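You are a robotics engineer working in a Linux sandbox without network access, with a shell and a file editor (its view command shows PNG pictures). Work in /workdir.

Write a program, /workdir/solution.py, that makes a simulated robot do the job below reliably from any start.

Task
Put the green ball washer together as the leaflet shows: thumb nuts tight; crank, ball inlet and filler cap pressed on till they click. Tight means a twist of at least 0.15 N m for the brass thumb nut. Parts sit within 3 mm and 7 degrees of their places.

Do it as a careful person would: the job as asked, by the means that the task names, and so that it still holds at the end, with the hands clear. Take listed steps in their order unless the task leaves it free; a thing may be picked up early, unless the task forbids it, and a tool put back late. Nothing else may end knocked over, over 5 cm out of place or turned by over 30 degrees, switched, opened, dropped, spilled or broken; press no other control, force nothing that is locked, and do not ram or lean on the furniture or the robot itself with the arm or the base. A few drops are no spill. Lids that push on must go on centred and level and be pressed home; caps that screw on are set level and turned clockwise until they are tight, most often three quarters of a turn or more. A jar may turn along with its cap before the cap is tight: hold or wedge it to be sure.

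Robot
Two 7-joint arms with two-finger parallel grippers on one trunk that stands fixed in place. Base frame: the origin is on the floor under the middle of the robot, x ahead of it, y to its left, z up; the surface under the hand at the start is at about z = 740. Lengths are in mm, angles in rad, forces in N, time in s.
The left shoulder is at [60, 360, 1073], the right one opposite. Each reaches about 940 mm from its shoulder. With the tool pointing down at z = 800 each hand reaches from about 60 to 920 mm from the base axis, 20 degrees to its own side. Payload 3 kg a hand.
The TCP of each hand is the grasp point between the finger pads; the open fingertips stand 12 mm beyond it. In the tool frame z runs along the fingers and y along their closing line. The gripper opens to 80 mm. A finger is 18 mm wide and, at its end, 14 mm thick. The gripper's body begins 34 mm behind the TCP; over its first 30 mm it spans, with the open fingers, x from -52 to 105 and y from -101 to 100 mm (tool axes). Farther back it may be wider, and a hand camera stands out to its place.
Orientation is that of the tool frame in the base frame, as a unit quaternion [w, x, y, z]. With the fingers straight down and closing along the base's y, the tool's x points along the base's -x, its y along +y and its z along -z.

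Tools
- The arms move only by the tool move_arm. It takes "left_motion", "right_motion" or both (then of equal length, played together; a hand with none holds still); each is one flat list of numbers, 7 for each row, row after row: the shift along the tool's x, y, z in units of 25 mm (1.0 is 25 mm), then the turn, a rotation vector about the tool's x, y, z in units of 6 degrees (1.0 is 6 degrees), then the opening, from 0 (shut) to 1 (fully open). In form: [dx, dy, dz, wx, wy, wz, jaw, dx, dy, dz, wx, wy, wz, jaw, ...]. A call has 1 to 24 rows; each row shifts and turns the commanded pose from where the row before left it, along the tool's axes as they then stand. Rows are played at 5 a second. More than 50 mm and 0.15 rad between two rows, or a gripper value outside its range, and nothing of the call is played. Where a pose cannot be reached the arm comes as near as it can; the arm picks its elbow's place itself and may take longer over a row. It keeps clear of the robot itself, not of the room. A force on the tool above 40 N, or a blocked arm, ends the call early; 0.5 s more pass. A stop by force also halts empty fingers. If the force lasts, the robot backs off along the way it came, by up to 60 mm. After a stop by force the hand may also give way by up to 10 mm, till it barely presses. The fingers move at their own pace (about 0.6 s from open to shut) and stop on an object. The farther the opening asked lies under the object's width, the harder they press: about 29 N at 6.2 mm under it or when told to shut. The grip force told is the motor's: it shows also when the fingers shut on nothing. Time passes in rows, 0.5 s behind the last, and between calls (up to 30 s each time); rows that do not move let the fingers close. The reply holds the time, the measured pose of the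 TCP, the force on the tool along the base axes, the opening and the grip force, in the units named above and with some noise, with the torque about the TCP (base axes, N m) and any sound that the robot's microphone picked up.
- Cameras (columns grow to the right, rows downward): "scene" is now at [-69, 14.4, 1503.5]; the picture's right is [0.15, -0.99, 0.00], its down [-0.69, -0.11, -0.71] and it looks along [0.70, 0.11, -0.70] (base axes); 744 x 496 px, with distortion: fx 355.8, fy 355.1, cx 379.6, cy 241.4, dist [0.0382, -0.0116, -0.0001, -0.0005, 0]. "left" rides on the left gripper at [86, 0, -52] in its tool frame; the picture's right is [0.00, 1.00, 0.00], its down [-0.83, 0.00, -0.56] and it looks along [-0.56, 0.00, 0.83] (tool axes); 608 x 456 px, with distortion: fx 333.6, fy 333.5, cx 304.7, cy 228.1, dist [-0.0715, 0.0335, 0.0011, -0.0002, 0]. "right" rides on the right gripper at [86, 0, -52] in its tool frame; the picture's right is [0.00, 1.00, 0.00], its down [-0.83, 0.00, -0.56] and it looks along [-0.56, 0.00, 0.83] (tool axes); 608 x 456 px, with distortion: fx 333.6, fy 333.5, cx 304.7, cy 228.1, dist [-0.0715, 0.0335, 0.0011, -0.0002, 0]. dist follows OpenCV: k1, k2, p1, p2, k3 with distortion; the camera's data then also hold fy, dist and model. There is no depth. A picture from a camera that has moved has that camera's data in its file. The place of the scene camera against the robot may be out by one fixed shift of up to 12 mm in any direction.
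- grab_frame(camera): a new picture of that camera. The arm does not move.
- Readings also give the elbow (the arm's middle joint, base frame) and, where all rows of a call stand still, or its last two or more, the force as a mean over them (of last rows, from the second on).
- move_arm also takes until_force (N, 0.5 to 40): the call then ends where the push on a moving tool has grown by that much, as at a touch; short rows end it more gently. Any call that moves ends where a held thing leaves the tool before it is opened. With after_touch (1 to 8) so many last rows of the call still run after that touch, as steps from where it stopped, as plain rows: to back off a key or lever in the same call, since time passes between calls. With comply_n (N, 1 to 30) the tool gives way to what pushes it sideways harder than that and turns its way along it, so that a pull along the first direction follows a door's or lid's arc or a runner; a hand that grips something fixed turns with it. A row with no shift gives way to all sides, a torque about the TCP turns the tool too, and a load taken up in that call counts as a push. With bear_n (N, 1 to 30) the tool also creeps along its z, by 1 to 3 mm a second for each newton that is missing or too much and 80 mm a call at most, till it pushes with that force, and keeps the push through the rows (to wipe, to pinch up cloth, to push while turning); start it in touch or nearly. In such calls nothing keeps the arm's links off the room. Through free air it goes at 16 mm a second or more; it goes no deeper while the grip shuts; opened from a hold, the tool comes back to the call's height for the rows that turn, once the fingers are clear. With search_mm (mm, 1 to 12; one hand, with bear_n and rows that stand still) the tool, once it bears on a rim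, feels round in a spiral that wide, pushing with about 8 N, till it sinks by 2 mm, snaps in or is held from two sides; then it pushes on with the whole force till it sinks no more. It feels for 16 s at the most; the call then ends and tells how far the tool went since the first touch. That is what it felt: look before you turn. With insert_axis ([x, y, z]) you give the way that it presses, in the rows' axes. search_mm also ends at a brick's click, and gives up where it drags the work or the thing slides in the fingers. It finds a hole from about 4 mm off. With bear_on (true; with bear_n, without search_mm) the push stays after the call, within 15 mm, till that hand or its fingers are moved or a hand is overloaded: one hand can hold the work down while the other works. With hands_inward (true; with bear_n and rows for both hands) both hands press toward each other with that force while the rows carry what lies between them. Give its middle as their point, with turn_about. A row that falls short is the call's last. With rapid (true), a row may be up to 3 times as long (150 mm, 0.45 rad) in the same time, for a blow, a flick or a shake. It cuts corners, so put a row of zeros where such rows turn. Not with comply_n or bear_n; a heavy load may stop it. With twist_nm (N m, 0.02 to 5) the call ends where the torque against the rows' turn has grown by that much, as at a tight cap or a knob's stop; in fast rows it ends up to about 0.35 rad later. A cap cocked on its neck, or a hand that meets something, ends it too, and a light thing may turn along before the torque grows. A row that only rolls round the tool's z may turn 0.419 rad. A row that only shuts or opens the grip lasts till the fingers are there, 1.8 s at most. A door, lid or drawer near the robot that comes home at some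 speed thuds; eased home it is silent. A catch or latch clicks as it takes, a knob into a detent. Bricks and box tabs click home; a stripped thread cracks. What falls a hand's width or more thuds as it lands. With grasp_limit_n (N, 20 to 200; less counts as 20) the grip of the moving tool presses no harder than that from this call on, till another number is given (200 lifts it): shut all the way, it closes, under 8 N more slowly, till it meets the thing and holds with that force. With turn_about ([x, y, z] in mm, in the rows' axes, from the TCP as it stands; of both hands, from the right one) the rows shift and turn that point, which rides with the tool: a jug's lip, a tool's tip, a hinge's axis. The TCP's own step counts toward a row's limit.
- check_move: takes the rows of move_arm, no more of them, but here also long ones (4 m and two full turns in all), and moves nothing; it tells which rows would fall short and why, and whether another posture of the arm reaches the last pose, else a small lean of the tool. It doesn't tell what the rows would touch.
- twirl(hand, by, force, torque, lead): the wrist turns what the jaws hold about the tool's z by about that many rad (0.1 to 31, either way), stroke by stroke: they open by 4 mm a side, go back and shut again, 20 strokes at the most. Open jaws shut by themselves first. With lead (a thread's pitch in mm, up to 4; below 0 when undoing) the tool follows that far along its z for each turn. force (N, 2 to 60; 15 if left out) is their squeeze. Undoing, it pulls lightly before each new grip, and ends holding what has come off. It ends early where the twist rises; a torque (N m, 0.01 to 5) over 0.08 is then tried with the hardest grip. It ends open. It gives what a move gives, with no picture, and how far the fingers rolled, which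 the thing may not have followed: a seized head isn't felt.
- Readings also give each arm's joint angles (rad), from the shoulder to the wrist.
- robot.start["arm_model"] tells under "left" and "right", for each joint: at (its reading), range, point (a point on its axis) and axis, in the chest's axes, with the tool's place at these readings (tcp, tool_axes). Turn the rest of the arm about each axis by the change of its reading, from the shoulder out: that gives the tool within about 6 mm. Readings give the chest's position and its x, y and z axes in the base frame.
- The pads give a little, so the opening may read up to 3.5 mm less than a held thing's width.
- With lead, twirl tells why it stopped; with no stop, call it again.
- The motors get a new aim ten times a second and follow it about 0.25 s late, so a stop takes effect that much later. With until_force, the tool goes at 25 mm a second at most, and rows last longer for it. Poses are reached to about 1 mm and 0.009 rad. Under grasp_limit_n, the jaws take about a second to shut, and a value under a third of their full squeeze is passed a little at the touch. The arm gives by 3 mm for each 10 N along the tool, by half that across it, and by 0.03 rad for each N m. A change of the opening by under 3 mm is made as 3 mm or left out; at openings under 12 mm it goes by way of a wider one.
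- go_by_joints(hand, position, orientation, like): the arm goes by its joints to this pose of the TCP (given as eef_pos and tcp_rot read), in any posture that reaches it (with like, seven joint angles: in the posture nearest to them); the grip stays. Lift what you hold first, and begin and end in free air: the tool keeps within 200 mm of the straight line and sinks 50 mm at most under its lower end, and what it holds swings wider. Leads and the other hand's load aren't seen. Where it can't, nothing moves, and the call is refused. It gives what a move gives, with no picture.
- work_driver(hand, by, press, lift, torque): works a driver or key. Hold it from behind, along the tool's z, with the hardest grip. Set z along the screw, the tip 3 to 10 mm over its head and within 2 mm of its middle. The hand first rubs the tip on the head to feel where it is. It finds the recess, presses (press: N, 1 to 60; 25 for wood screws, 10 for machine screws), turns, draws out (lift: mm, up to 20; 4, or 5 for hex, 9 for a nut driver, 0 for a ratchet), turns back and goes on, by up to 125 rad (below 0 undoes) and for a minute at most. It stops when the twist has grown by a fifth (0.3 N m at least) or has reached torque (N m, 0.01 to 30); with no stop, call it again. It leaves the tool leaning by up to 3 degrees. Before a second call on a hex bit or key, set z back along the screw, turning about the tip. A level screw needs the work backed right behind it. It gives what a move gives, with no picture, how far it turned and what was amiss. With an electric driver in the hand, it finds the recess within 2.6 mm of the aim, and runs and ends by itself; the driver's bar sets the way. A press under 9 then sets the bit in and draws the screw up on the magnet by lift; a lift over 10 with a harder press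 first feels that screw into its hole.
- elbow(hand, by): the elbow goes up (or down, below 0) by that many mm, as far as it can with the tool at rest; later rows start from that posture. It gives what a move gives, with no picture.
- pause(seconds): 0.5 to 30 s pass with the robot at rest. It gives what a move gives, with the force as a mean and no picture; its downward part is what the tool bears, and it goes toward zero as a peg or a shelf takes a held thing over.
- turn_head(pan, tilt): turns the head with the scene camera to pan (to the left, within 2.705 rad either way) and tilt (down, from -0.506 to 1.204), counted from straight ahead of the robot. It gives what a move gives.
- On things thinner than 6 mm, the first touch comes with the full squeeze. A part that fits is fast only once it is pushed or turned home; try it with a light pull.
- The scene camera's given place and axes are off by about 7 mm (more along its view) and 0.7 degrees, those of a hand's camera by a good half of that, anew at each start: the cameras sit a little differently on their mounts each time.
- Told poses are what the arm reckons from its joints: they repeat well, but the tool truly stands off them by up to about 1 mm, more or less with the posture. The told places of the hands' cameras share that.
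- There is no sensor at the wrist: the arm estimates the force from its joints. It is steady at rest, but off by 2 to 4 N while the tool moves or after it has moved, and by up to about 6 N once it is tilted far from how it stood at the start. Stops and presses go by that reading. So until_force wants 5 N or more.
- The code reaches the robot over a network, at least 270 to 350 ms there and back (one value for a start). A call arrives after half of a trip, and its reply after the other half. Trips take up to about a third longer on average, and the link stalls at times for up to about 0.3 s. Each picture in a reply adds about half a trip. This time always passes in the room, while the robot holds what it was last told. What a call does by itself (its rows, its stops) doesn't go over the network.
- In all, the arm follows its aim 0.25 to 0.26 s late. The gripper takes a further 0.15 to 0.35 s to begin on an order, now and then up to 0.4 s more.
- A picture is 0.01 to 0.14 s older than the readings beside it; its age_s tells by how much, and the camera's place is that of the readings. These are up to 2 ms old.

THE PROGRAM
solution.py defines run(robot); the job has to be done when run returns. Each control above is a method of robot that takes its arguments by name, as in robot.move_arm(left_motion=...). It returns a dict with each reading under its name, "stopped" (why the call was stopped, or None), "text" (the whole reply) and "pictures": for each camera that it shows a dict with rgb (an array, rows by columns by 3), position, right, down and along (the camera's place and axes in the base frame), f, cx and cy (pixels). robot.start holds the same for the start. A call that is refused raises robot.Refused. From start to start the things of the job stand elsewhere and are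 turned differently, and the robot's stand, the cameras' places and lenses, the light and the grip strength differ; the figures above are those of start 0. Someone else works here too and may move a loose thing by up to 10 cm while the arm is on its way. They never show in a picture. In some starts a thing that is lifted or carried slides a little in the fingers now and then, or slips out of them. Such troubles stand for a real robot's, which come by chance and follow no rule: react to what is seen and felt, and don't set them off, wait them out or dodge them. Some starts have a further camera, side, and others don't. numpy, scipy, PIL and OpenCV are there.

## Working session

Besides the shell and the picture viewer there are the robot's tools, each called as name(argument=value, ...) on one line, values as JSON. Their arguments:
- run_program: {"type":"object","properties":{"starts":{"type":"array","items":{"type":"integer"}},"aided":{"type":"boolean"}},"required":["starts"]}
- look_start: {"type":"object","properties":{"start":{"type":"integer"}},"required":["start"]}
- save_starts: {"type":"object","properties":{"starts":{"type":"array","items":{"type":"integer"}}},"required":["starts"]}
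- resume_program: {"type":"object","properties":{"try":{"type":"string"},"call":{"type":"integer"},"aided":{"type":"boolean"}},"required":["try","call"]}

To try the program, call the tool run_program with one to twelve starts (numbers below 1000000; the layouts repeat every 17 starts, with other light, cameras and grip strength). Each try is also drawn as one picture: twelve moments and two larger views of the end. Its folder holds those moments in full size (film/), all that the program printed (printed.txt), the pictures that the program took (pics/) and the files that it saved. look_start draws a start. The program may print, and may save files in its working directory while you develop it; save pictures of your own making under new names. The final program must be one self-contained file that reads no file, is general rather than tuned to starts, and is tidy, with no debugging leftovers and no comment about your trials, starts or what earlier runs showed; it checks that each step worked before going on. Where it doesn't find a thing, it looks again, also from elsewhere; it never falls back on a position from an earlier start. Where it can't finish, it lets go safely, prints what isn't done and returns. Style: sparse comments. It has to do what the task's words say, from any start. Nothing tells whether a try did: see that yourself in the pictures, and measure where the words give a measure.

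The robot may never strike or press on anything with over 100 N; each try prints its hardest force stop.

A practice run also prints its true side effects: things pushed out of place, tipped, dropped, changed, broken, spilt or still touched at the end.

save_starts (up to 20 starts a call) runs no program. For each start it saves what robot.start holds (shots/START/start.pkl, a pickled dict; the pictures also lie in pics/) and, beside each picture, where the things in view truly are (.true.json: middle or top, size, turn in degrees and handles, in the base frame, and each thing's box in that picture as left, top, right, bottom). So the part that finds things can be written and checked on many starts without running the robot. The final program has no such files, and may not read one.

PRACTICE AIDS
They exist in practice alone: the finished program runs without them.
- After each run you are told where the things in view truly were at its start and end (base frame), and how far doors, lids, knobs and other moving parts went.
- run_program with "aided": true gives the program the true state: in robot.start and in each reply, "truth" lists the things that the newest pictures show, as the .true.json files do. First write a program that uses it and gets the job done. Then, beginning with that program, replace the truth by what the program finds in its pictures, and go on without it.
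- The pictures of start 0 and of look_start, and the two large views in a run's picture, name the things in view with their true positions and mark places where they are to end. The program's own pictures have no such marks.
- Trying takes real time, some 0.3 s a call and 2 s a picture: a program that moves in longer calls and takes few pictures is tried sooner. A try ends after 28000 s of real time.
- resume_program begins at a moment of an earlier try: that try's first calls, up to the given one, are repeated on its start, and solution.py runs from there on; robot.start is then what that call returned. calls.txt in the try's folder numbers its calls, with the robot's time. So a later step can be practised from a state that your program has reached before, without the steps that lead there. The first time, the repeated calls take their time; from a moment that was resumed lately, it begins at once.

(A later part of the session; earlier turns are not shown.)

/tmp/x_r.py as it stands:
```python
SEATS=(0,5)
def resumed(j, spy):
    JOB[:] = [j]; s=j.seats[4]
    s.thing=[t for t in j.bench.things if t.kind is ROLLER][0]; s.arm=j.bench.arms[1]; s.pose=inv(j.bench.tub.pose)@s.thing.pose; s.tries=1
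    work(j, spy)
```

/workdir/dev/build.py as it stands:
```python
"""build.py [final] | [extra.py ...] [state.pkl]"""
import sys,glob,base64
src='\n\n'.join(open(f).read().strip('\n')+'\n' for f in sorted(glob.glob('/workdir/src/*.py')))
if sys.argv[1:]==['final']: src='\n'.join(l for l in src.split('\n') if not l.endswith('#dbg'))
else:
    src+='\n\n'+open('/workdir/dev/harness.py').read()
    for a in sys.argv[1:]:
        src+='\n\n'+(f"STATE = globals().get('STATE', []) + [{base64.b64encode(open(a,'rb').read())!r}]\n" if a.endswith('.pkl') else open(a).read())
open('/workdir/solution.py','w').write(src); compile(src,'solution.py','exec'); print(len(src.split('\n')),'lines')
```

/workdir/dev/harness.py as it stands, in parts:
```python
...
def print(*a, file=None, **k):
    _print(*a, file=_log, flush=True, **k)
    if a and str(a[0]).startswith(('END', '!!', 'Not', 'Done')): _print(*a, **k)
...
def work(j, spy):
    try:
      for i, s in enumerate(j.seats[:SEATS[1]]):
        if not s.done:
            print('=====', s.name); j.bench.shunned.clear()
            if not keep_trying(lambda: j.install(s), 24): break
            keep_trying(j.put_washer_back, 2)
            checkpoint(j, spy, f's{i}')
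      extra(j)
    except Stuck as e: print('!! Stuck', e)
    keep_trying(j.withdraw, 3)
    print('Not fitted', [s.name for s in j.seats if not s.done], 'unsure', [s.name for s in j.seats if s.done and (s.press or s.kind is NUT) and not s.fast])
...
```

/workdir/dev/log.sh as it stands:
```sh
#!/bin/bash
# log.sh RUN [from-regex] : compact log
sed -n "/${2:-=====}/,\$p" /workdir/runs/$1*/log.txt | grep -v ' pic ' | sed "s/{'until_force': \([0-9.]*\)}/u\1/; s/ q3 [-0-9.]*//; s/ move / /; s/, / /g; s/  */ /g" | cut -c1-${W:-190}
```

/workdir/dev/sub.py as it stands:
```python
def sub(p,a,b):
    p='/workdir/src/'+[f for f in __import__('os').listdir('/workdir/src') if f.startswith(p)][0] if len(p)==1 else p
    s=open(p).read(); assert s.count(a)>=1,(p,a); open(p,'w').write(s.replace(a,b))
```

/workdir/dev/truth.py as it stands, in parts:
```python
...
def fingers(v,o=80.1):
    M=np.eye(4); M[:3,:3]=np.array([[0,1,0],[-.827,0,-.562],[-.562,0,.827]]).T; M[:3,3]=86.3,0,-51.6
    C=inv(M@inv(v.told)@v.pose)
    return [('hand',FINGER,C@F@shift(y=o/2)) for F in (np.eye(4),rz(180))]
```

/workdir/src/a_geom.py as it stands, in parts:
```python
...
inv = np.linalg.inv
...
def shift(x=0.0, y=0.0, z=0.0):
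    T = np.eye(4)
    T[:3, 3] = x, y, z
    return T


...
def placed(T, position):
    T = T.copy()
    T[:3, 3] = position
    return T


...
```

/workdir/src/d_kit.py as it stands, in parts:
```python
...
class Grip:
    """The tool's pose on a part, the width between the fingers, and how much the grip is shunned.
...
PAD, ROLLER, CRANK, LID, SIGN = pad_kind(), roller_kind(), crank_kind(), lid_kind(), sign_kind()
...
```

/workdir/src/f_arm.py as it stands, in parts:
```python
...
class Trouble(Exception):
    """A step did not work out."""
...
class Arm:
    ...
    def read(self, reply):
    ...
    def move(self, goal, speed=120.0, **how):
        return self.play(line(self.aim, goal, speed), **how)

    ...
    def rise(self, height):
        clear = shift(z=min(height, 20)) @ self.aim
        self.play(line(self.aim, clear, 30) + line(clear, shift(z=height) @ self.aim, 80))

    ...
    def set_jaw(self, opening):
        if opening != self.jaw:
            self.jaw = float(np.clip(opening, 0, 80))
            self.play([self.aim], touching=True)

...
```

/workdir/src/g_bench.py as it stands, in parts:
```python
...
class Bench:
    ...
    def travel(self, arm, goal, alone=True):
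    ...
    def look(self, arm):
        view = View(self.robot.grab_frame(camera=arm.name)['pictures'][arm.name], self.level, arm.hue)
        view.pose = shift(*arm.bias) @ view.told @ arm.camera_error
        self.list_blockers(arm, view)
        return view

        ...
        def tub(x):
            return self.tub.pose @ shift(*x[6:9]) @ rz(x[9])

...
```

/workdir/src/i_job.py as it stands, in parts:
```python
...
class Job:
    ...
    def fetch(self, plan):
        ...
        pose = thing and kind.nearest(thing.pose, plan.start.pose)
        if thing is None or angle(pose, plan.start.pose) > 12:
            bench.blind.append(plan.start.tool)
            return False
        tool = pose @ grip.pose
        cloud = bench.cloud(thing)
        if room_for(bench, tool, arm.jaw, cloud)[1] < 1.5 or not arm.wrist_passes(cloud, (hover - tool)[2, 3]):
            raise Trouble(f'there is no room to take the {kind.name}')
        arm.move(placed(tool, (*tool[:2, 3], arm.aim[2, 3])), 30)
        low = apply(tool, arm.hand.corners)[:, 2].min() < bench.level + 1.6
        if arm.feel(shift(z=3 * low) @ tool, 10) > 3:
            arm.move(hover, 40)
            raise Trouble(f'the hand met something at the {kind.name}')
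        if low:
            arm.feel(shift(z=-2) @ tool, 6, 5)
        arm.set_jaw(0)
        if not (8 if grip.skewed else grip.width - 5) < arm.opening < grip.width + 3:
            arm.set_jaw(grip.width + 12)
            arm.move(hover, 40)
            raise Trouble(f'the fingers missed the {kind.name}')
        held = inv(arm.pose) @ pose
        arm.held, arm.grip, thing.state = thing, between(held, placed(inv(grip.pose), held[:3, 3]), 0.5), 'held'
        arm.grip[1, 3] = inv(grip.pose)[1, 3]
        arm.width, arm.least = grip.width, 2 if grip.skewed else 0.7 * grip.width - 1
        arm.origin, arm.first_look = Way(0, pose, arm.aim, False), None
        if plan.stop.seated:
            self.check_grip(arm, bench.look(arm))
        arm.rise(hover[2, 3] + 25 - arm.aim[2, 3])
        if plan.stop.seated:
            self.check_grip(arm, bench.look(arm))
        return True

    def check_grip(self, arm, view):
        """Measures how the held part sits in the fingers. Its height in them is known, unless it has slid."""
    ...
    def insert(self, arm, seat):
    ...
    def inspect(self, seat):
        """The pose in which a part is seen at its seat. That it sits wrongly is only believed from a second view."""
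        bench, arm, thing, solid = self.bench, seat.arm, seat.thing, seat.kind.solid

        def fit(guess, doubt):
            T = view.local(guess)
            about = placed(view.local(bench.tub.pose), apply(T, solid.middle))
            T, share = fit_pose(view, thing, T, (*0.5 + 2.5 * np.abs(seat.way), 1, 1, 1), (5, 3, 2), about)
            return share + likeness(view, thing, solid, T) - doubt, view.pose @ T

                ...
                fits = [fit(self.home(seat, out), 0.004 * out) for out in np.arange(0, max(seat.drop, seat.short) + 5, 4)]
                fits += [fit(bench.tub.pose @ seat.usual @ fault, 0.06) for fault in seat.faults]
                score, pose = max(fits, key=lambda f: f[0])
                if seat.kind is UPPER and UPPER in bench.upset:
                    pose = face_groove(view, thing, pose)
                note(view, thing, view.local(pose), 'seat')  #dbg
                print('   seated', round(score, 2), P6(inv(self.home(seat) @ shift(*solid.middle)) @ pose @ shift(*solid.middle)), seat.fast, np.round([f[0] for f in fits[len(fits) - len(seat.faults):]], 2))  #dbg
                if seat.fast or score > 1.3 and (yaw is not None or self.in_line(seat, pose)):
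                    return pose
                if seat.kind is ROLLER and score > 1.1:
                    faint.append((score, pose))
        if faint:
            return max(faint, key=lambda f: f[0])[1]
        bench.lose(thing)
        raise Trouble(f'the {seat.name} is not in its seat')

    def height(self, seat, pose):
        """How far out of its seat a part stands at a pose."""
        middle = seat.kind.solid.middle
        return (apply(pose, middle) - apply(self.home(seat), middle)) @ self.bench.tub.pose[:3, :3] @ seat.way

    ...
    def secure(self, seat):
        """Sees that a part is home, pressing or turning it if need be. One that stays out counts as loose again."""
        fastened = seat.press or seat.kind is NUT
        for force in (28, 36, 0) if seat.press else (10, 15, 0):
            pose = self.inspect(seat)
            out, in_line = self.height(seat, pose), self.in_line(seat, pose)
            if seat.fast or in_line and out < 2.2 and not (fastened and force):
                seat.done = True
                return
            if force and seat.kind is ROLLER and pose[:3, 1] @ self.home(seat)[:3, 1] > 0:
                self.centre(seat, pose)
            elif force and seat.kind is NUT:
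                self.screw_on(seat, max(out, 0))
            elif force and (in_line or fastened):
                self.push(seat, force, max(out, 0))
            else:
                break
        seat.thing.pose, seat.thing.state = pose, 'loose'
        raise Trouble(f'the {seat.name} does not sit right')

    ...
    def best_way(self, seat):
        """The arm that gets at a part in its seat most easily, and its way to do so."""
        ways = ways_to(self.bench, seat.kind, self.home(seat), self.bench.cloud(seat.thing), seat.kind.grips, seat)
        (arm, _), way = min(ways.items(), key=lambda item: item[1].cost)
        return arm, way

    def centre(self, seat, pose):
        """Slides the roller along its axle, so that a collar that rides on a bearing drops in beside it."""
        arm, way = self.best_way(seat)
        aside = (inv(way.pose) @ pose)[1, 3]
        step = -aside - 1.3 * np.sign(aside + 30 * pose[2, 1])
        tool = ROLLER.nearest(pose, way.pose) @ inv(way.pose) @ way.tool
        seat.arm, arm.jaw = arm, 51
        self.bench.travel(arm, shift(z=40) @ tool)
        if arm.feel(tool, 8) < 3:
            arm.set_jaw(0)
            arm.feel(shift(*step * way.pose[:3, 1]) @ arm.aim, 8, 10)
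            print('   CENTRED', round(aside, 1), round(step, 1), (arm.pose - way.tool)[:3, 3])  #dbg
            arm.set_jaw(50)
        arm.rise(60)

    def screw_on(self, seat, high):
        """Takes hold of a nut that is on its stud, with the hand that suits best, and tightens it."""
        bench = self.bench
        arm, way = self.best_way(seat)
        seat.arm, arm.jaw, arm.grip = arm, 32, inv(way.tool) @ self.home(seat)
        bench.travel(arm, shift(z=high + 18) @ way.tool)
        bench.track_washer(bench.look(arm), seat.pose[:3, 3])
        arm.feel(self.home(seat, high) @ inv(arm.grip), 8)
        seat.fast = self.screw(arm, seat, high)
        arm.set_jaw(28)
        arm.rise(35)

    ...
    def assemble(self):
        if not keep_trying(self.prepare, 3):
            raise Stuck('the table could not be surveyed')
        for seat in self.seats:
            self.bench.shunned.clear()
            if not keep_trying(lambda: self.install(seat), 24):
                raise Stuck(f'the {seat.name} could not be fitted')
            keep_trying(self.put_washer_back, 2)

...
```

View /workdir/v/a.png

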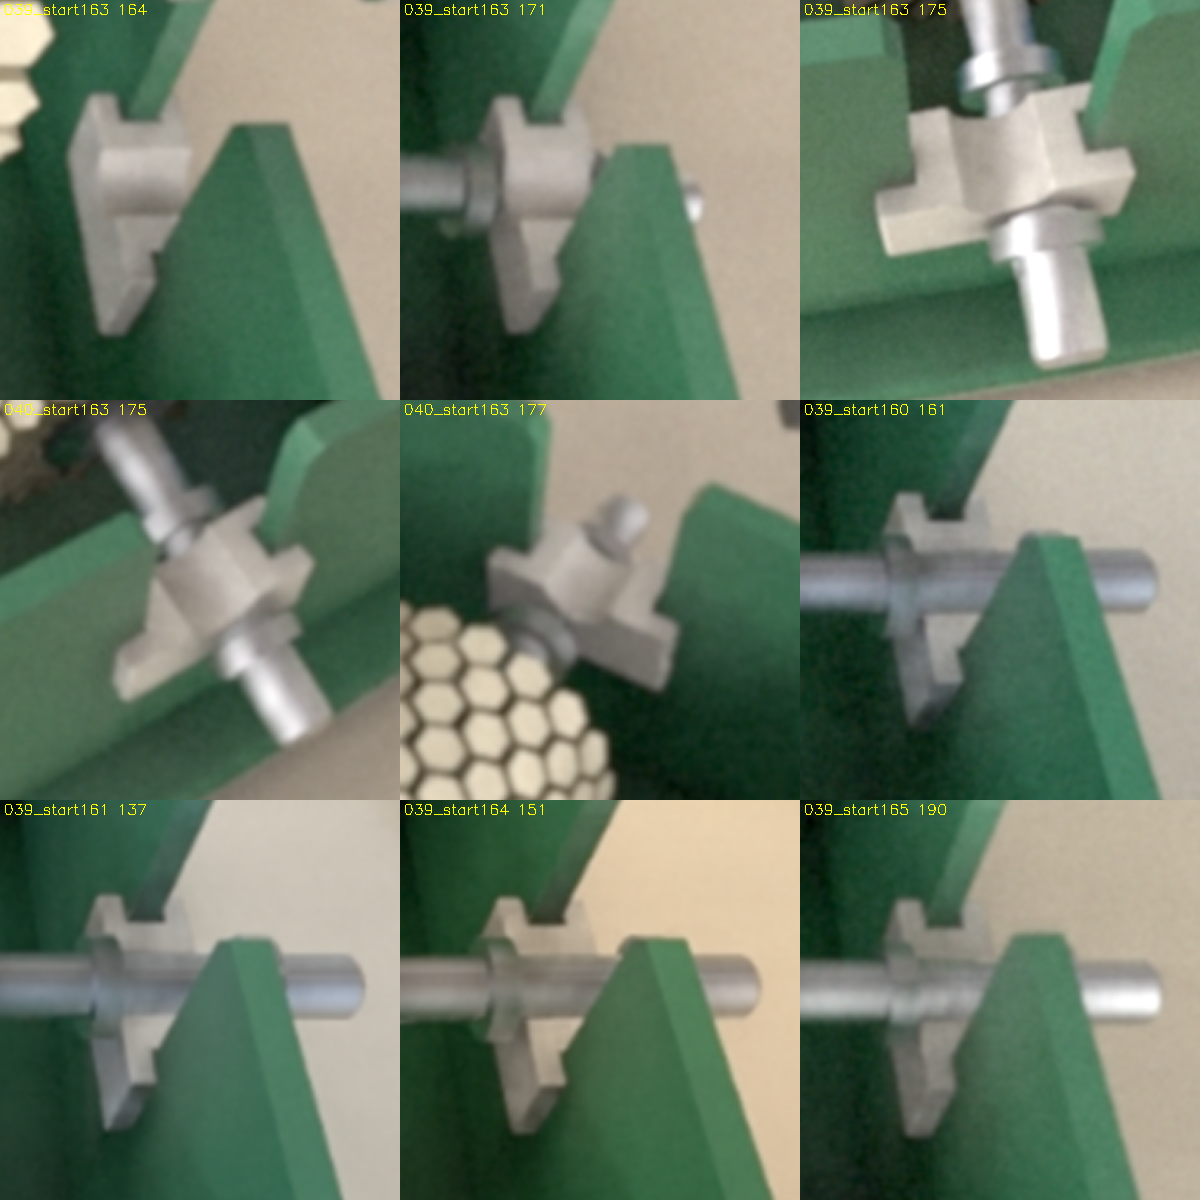

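```bash
cd /workdir; export OMP_NUM_THREADS=1 OPENBLAS_NUM_THREADS=1; cat > /tmp/p3.py <<'E'
exec(open('/workdir/dev/sub.py').read())
s=open('/workdir/src/i_job.py').read()
a=s.index('    def centre(self'); b=s.index('    def screw_on(')
s=s[:a]+'''    def reseat(self, seat, pose):
        """Lifts the roller off its bearings and sets it in anew. The tub leaves the fingers little room for that."""
        arm, way = self.best_way(seat)
        grip = Grip(inv(way.pose) @ way.tool, ROLLER.grips[0].width)
        seat.pose, arm.jaw = inv(self.bench.tub.pose) @ way.pose, grip.width + 7
        pose = placed(way.pose, pose[:3, 3])
        hover = shift(z=45) @ pose @ grip.pose
        self.bench.travel(arm, hover)
        self.grasp(arm, grip, seat.thing, pose, hover, True)
        self.insert(arm, seat)

'''+s[b:]
open('/workdir/src/i_job.py','w').write(s)
sub('i','self.centre(seat, pose)','self.reseat(seat, pose)')
sub('i','''        arm.move(placed(tool, (*tool[:2, 3], arm.aim[2, 3])), 30)
        low =''','''        arm.move(placed(tool, (*tool[:2, 3], arm.aim[2, 3])), 30)
        self.grasp(arm, grip, thing, pose, hover, plan.stop.seated)
        return True

    def grasp(self, arm, grip, thing, pose, hover, exact):
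        """Goes down on a part from above it and lifts it; if exact, measures how it sits in the fingers."""
        bench, kind, tool, wide = self.bench, thing.kind, pose @ grip.pose, arm.jaw
        low =''')
sub('i','''            arm.set_jaw(grip.width + 12)
            arm.move(hover, 40)
            raise Trouble(f'the fingers missed''','''            arm.set_jaw(wide)
            arm.move(hover, 40)
            raise Trouble(f'the fingers missed''')
sub('i','''        if plan.stop.seated:
            self.check_grip(arm, bench.look(arm))
        arm.rise(hover[2, 3] + 25 - arm.aim[2, 3])
        if plan.stop.seated:
            self.check_grip(arm, bench.look(arm))
        return True
''','''        if exact:
            self.check_grip(arm, bench.look(arm))
        arm.rise(hover[2, 3] + 25 - arm.aim[2, 3])
        if exact:
            self.check_grip(arm, bench.look(arm))
''')
sub('i','''        """The pose in which a part is seen at its seat. That it sits wrongly is only believed from a second view."""''','''        """The pose in which a part is seen at its seat, and whether clearly. That it sits wrongly takes a second view."""''')
sub('i','''                    return pose
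                if seat.kind is ROLLER and score > 1.1:''','''                    return pose, True
                if seat.kind is ROLLER and score > 1.05:''')
sub('i','''            return max(faint, key=lambda f: f[0])[1]
''','''            return max(faint, key=lambda f: f[0])[1], False
''')
sub('i','''            pose = self.inspect(seat)
            out, in_line = self.height(seat, pose), self.in_line(seat, pose)
''','''            pose, clear = self.inspect(seat)
            out, in_line = self.height(seat, pose), self.in_line(seat, pose) and (clear or not force)
''')
E
python3 /tmp/p3.py; python3 dev/build.py /tmp/x_r.py /tmp/st_163_170.pkl
```

```text
2569 lines
```

resume_program(try="039_start163", call=170)

```text
start 163: the program ran to its end; ended at 500 s after 23 calls; force stops 0; side effects: none; picture: runs/041_start163/film.png
truly, at the start (base frame, mm): blue brush pad middle [869.0, 178.0, 770.0], turned -109.0 degrees; white lower bearing middle [713.0, -72.0, 748.0], turned -99.0 degrees; black upper bearing middle [717.0, -235.0, 756.0], turned -98.0 degrees; blue brush pad middle [797.0, 330.0, 770.0], turned -70.0 degrees; white lower bearing middle [722.0, -184.0, 748.0], turned -118.0 degrees; black upper bearing middle [805.0, -315.0, 756.0], turned -92.0 degrees; cream brush roller middle [823.0, -200.0, 772.0], turned -35.0 degrees; green washer lid middle [624.0, 246.0, 752.0], turned -89.0 degrees; white flag sign middle [801.0, 419.0, 780.0], turned -65.0 degrees; red-handled crank middle [635.0, -118.0, 750.0], turned -13.0 degrees; brass thumb nut middle [533.0, -165.0, 746.0], turned -80.0 degrees; brass thumb nut middle [601.0, -292.0, 746.0], turned -76.0 degrees; brass thumb nut middle [667.0, -224.0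, 746.0], turned -68.0 degrees; brass thumb nut middle [581.0, -226.0, 746.0], turned -72.0 degrees; yellow ball inlet middle [629.0, 391.0, 755.0], turned -69.0 degrees; blue filler cap middle [711.0, 358.0, 750.0], turned -79.0 degrees
truly, at the end (base frame, mm): blue brush pad middle [644.0, 52.0, 809.0], turned 89.0 degrees; white lower bearing middle [720.0, 104.0, 800.0], turned -91.0 degrees; black upper bearing middle [717.0, -235.0, 756.0], turned -98.0 degrees; blue brush pad middle [794.0, 50.0, 809.0], turned -91.0 degrees; white lower bearing middle [718.0, -1.0, 800.0], turned -91.0 degrees; black upper bearing middle [805.0, -315.0, 756.0], turned -92.0 degrees; cream brush roller middle [719.0, 42.0, 807.0], turned 179.0 degrees; green washer lid middle [624.0, 246.0, 752.0], turned -89.0 degrees; white flag sign middle [801.0, 419.0, 780.0], turned -65.0 degrees; red-handled crank middle [635.0, -118.0, 750.0], turned -13.0 degrees; brass thumb nut middle [533.0, -165.0, 746.0], turned -80.0 degrees; brass thumb nut middle [601.0, -292.0, 746.0], turned -76.0 degrees; brass thumb nut middle [667.0, -224.0, 746.0], turned -68.0 degrees; brass thumb nut middle [581.0, -226.0, 746.0], turned -72.0 degrees; yellow ball inlet middle [629.0, 391.0, 755.0], turned -69.0 degrees; blue filler cap middle [711.0, 358.0, 750.0], turned -79.0 degrees
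Not fitted ['right upper bearing', 'left upper bearing', 'crank', 'lid', 'near right thumb nut', 'near left thumb nut', 'far left thumb nut', 'far right thumb nut', 'filler cap', 'ball inlet', 'sign'] unsure []
TROUBLES [] {'SLID': 1}
END calls 193 robot time 500 real 81 cpu 3
```

```bash
cd /workdir; cat runs/041_start163/log.txt | cut -c1-180; grep -h -A12 "^===== roller" /dev/null; python3 - <<'E'
import glob,re
sc=[]
for d in sorted(glob.glob('/workdir/runs/03[3-9]_start*')):
    try: L=open(d+'/log.txt').read()
    except: continue
    if '===== roller' not in L: continue
    seg=L.split('===== roller')[1].split('=====')[0]
    sc.append((d[-12:],[float(x) for x in re.findall(r'seated ([\d.]+)',seg)]))
print(sorted(sc,key=lambda s:min(s[1],default=9))[:14])
E
```

```text
===== roller
  #171 pic right
     washer [-0.26  0.22 -0.01] [0.72]
   seated 1.22 [0.6 2.1 2.3 | 5.3 0.2 -1.7] False [1.1  1.03 0.89 0.91 0.8  1.22 1.06 1.01 0.99]
  #172 449s move r n1 [701.7, 40.3, 909.9] F[-3.2, 1.4, 1.6]  o50.1 g0.0 q3 0.4  
  #173 pic right
     washer [-0.21 -0.01 -0.12] [0.74]
   seated 1.3 [0.6 1.5 3.6 | 4.1 0.1 -0.8] False [1.16 1.08 0.96 0.94 0.94 1.3  1.12 1.11 1.13]
  #174 453s move r n10 [711.2, 22.8, 910.1] F[-1.2, 0.3, 1.0]  o50.1 g0.1 q3 0.6  
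  #175 pic right
     washer [ 0.12  0.57 -0.1 ] [0.71]
   seated 1.21 [0.1 1.7 3.9 | 4.3 -0.0 0.7] False [1.15 1.06 1.06 1.02 0.99 1.21 1.11 1.04 1.08]
  #176 459s move r n18 [718.4, 41.8, 911.3] F[-0.9, -0.2, 2.0]  o50.1 g0.0 q3 0.3  
  #177 pic right
     washer [-0.04 -0.25  0.15] [0.69]
   seated 1.22 [-0.2 -0.5 -0.8 | 0.7 0.0 -0.5] False [1.15 1.05 1.03 1.   0.92 1.12 0.99 1.07 0.99]
  #178 465s move r n22 [428.9, -470.0, 1020.5] F[-0.9, -0.2, 2.1]  o50.1 g0.0 q3 0.1  
  #179 470s move l n18 [720.2, 51.3, 874.2] F[-2.8, -0.5, -0.2]  o50.7 g0.0 q3 0.7  
  #180 473s move l n9 [720.8, 50.8, 831.9] F[-2.7, -1.1, 1.3]  o50.7 g0.4 q3 0.7 {'until_force': 10} 
  #181 475s move l n1 [720.1, 49.3, 834.0] F[-5.4, -8.9, 6.4]  o44.7 g30.1 q3 0.7  
  #182 pic left
     fit roller [0.3 -0.0 -1.0 | 0.1 -0.0 -0.0] share 0.37 like 0.85
     fit roller [0.6 0.1 -0.8 | -0.1 -0.0 0.2] share 0.37 like 0.83
     fit roller [0.4 0.1 0.2 | 0.2 -0.0 -0.1] share 0.32 like 0.79
     fit roller [2.6 -0.2 -1.3 | 0.0 -0.0 -0.1] share 0.29 like 0.83
     fit roller [-0.8 0.1 0.7 | -0.2 -0.0 0.1] share 0.33 like 0.76
  #183 478s move l n10 [721.2, 51.2, 900.8] F[-1.6, -0.3, -1.8]  o43.5 g25.5 q3 0.7  
  #184 pic left
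     fit roller [-0.6 -0.0 0.1 | 0.1 -0.0 -0.1] share 0.28 like 0.78
   SLID [-1.8 0.2 -12.3 | 0.1 -7.1 0.1] 1.67 first 1.22
  #185 481s move l n5 [725.8, 49.7, 931.1] F[-2.4, -1.7, -1.6]  o43.5 g26.0 q3 0.7  
  #186 484s move l n9 [725.4, 50.4, 890.9] F[-0.8, -1.5, -0.6]  o43.5 g26.5 q3 0.7 {'until_force': 12.0} 
  #187 pic left
     fit roller [-0.3 0.1 0.4 | 0.1 0.0 0.1] share 0.75 like 0.96
     washer [-0.88  0.66 -0.91] [0.8]
  #188 486s move l n2 [724.5, 52.1, 883.6] F[-1.6, 0.7, -1.3]  o43.5 g25.6 q3 0.7  
  #189 490s move l n12 [724.6, 52.1, 843.3] F[-1.3, 0.8, -2.2]  o43.5 g25.8 q3 0.7 {'until_force': 8} 
   rise 1 left 1.1
  #190 491s move l n1 [723.9, 52.1, 843.2] F[-1.9, 1.3, -0.6]  o50.4 g0.0 q3 0.7  
  #191 494s move l n9 [724.3, 52.3, 905.8] F[-1.7, 1.4, -0.1]  o50.4 g0.0 q3 0.7  
  #192 pic left
     washer [-0.24  0.03 -0.04] [0.84]
   seated 1.69 [-0.3 1.3 -0.3 | 0.2 0.1 0.1] False [1.44 1.13 1.09 0.98 1.   1.37 1.11 1.13 1.02]
  #193 500s move l n20 [430.4, 469.6, 1021.8] F[-0.5, -1.0, -2.2]  o50.4 g0.1 q3 0.6  
Not fitted ['right upper bearing', 'left upper bearing', 'crank', 'lid', 'near right thumb nut', 'near left thumb nut', 'far left thumb nut', 'far right thumb nut', 'filler cap', '
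END calls 193 robot time 500 real 81 cpu 3
[('034_start130', [1.13, 1.21, 1.16, 1.1]), ('039_start163', [1.19, 1.34]), ('033_start132', [1.41]), ('033_start147', [1.48]), ('034_start131', [1.52]), ('033_start152', [1.54]), ('039_start159', [1.54]), ('033_start137', [1.55, 1.55]), ('034_start133', [1.55]), ('034_start140', [1.55]), ('034_start156', [1.55]), ('033_start143', [1.56]), ('033_start144', [1.56]), ('034_start145', [1.56])]
```

```bash
cd /workdir; python3 dev/build.py; W=200 dev/log.sh 039_start166 '===== far brush' | awk '/===== right lower/{exit} {print}' | grep -v "^ fit\|^ #\|washer" | cut -c1-190 | head -90
```

```text
2559 lines
===== far brush pad
PLAN far brush pad 0.5s cost 11.9 left w50 tool [889.1 209.5 801.2 | -1.7 -20.0 -9.7] -> [801.7 49.3 839.7 | 0.0 -20.0 0.1]
 spot brush pad [881.9 209.8 770.4] up [0 0 1] yaw -9 0.94+0.98 vis 1.00 range 130 
 observe 0.4s +brush pad 
Trouble: the brush pad slipped out of the fingers.
 spot brush pad [792.1 208.7 770.4] up [0 0 1] yaw -27 0.90+0.96 vis 1.00 range 203 next [-1 0 0] 0.52+0.55
 spot brush pad [913.3 261.4 770.4] up [0 0 1] yaw -180 0.87+0.52 vis 1.00 range 271 
 observe 2.0s cap0.8 +brush pad +brush pad 
PLAN far brush pad 0.5s cost 12.5 left w50 tool [798.3 205.5 800.1 | -2.3 -9.8 -26.7] -> [801.7 49.3 838.6 | 0.0 -10.0 0.1]
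 spot brush pad [791.8 209.1 770.4] up [0 0 1] yaw -27 0.93+0.98 vis 1.00 range 138 
 observe 0.9s pad1.6 +brush pad 
Trouble: the brush pad slipped out of the fingers.
 spot brush pad [830. 274.8 749.6] up [1 0 0] yaw -180 0.92+0.94 vis 1.00 range 287 next [1 0 0] 0.80+0.95
 observe 0.6s cap0.6 pad2.6 +brush pad 
PLAN far brush pad 5.3s cost 29.8 left w50 STOPOVER tool [910.1 262.2 801.8 | 46.2 0.6 -172.5] -> [702.4 353.5 801.8 | 0.0 30.0 0.0]
 spot brush pad [915.8 254.7 749.6] up [-1 0 0] yaw -88 0.65+0.55 vis 0.63 range 189 next [0 0 1] 0.72+0.48
 observe 1.9s LOST brush pad [917.1 262.39 770.44]
 spot brush pad [830.1 274.7 749.6] up [1 0 0] yaw -180 0.90+0.92 vis 1.00 range 211 next [1 0 0] 0.81+0.96
 spot brush pad [908.8 262.3 770.4] up [0 0 1] yaw 169 0.86+0.51 vis 1.00 range 244 next [0 0 1] 0.84+0.52
 observe 1.7s cap0.3 +brush pad +brush pad 
PLAN far brush pad 6.2s cost 30.0 left w50 STOPOVER tool [901.9 263.6 801.8 | -2.9 -29.9 -10.7] -> [702.4 353.5 801.8 | 46.6 -0.0 173.9]
 spot brush pad [914.1 257.9 770.4] up [0 0 1] yaw -178 0.81+0.42 vis 1.00 range 135 next [0 0 1] 0.74+0.29
 observe 0.8s +brush pad LOST brush pad [908.78 262.26 770.44]
PLAN far brush pad 5.7s cost 34.8 left w50 STOPOVER tool [907.1 257.7 801.8 | 46.1 0.8 -172.1] -> [702.4 353.5 801.8 | 0.0 30.0 0.0]
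 spot brush pad [915.9 257.5 749.6] up [-1 0 0] yaw -87 0.68+0.53 vis 0.61 range 188 next [0 0 1] 0.66+0.54
 observe 1.9s pad0.9 LOST brush pad [914.11 257.9 770.44]
 spot brush pad [913.5 261.7 770.4] up [0 0 1] yaw -177 0.83+0.47 vis 1.00 range 246 next [0 0 1] 0.74+0.54
 observe 0.6s cap0.3 pad0.6 
 spot brush pad [909.7 283.9 770.4] up [0 0 1] yaw 158 0.75+0.50 vis 1.00 range 193 next [0 0 1] 0.73+0.44
 spot filler cap [809.1 326.7 750.6] up [0 0 1] yaw -0 0.87+0.86 vis 1.00 range 150 
 observe 1.9s pad1.9 +brush pad +filler cap 
PLAN far brush pad 6.2s cost 30.9 left w50 STOPOVER tool [903.2 286.5 801.8 | -5.7 -29.6 -21.4] -> [702.4 353.5 801.8 | 46.6 -0.0 173.9]
 spot brush pad [912.7 262.7 770.4] up [0 0 1] yaw 180 0.78+0.44 vis 1.00 range 141 next [0 0 1] 0.73+0.33
 observe 0.9s +brush pad LOST brush pad [909.67 283.91 770.44]
PLAN far brush pad 6.3s cost 35.1 left w50 STOPOVER tool [905.7 262.8 801.8 | -0.1 -30.0 -0.2] -> [702.4 353.5 801.8 | 46.6 -0.0 173.9]
 observe 0.1s pad4.1 
Trouble: the fingers missed the brush pad.
PLAN far brush pad 6.4s cost 38.5 left w50 STOPOVER tool [903.6 266.6 786.0 | 0.6 -33.0 1.9] -> [704.6 353.5 786.0 | -51.1 0.0 -172.6]
 observe 0.1s pad1.3 
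Trouble: the fingers missed the brush pad.
PLAN far brush pad 6.1s cost 39.0 left w50 STOPOVER tool [906.4 267.6 801.2 | 0.7 -20.0 3.7] -> [688.4 353.5 801.2 | -0.0 -20.0 -0.0]
 spot brush pad [889.3 274.3 749.6] up [-1 0 0] yaw 91 0.84+0.59 vis 0.91 range 140 next [-1 0 0] 0.80+0.47
 observe 1.3s +brush pad LOST brush pad [913.35 268.04 770.44]
PLAN far brush pad 28.5s cost 63.5 left w50 STOPOVER tool [841.5 276.3 760.4 | 28.1 0.0 -177.6] -> [547.7 -54.3 760.4 | -7.1 17.1 44.6]
 observe 0.2s pad2.0 cap0.0 pad0.7 
 spot thumb nut [ 528. -158.3 746.6] up [0 0 1] yaw -0 0.79+0.93 vis 1.00 range 192 
 observe 0.2s cran1.9 nut1.4 bear1.4 bear1.2 +thumb nut 
PLAN far brush pad 4.4s cost 38.1 left w50 STOPOVER tool [533.2 -68.8 756.6 | 58.0 24.0 -124.5] -> [815.4 220.5 801.9 | -31.3 -31.3 -86.0]
 spot brush pad [558.1 -45.9 749.6] up [1 0 0] yaw 45 0.97+0.98 vis 1.00 range 191 next [1 0 0] 0.97+0.98
 observe 0.8s cran0.0 bear0.4 +brush pad 
 observe 0.0s 
PLAN far brush pad 0.4s cost 13.2 left w50 tool [815.4 220.5 800.1 | 7.9 7.9 -89.8] -> [801.7 49.3 838.6 | 15.7 0.0 -179.2]
 spot brush pad [815.5 214.3 770.4] up [0 0 1] yaw 90 0.79+0.91 vis 1.00 range 161 next [1 0 0] 0.66+0.35
 observe 1.1s pad0.4 +brush pad 
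 SLID [-0.2 -0.1 0.1 | -0.0 0.8 -0.0] 1.82 first 1.97
 rise 18.0 left 18.5
 seated 1.87 [0.3 -0.1 -0.4 | -0.2 0.9 -0.5] False [0.73 0.53 0.77 0.6 ]
===== near brush pad
PLAN near brush pad 19.8s cost 68.5 left w65.55116025277165 skewed STOPOVER tool [889.5 274.8 760.5 | -1.4 -24.0 -6.5] -> [815.4 233.5 760.5 | 7.9 -23.1 36.9]
 observe 0.2s pad0.2 
 observe 0.1s sign4.4 cap0.0 
PLAN near brush pad 5.0s cost 37.7 left w50 STOPOVER tool [805.3 243.7 757.1 | -13.0 -31.3 -43.7] -> [695.4 346.1 784.8 | 44.4 44.4 -81.8]
 spot brush pad [812.9 242.1 749.6] up [-1 0 0] yaw 127 0.90+0.60 vis 1.00 range 136 next [1 0 0] 0.68+0.52
 observe 1.2s +brush pad LOST brush pad [815.43 233.49 749.64]
 observe 0.2s inle0.7 sign4.9 
Trouble: the brush pad slipped out of the fingers.
 spot brush pad [697.4 399.8 749.6] up [-1 0 0] yaw 86 0.91+0.87 vis 0.96 range 268 next [-1 0 0] 0.88+0.73
 observe 0.8s lid0.7 inle3.7 sign1.0 cap0.0 +brush pad 
PLAN near brush pad 22.3s cost 63.2 left w63.238943489419114 skewed STOPOVER tool [697.4 399.8 757.6 | 0.0 -0.0 71.0] -> [535.4 -86.5 757.6 | -0.0 -0.0 -60.0]
 spot ball inlet [726. 455.4 756.1] up [0 0 1] yaw 0 0.89+0.84 vis 1.00 range 201 
 spot brush pad [698.1 399.2 749.6] up [-1 0 0] yaw 86 0.93+0.80 vis 1.00 range 166 next [-1 0 0] 0.86+0.76
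 observe 1.1s cap0.0 +ball inlet +brush pad LOST ball inlet [722.3 448.7 756.14]
 observe 0.2s cran0.8 bear1.3 bear1.4 
PLAN near brush pad 5.4s cost 36.1 right w50 STOPOVER tool [546.0 -97.0 757.1 | 16.5 39.8 -42.9] -> [540.7 -91.8 785.3 | 55.8 -23.1 125.3]
 spot brush pad [535.4 -85.9 749.6] up [-1 0 0] yaw -59 0.94+0.81 vis 1.00 range 185 next [-1 0 0] 0.91+0.74
 observe 0.9s +brush pad 
PLAN near brush pad 21.1s cost 45.2 right w50 STOPOVER tool [543.1 -98.6 757.1 | 21.4 38.2 -55.9] -> [535.4 -74.0 785.3 | 37.5 -37.5 84.2]
 observe 0.1s nut2.0 pad0.2 
 observe 0.0s 
PLAN near brush pad 0.5s cost 10.3 left w50 tool [535.4 -59.5 798.6 | -0.0 -0.0 -90.0] -> [638.8 48.3 837.1 | 0.0 -0.0 0.0]
 spot brush pad [536. -67.6 770.4] up [0 0 1] yaw 90 0.93+0.98 vis 1.00 range 155 next [1 0 0] 0.71+0.44
 observe 1.2s cran0.3 nut0.0 bear0.0 bear0.4 bear0.4 nut0.0 +brush pad 
 rise 18.0 left 18.8
 seated 1.73 [0.1 -0.0 -0.7 | -0.2 0.8 -0.2] False [0.68 0.48 0.58 0.48]
```

```bash
cd /workdir; sed -i 's/keep_trying(lambda: self.install(seat), 24)/keep_trying(lambda: self.install(seat), 36)/' src/i_job.py; sed -i 's/keep_trying(lambda: j.install(s), 24)/keep_trying(lambda: j.install(s), 36)/' dev/harness.py; python3 dev/build.py final && python3 -m pyflakes solution.py 2>&1 | head; python3 dev/build.py; rm -rf src_bak11; cp -r src src_bak11
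```

```text
2387 lines
python3.13: No module named pyflakes
2559 lines
```

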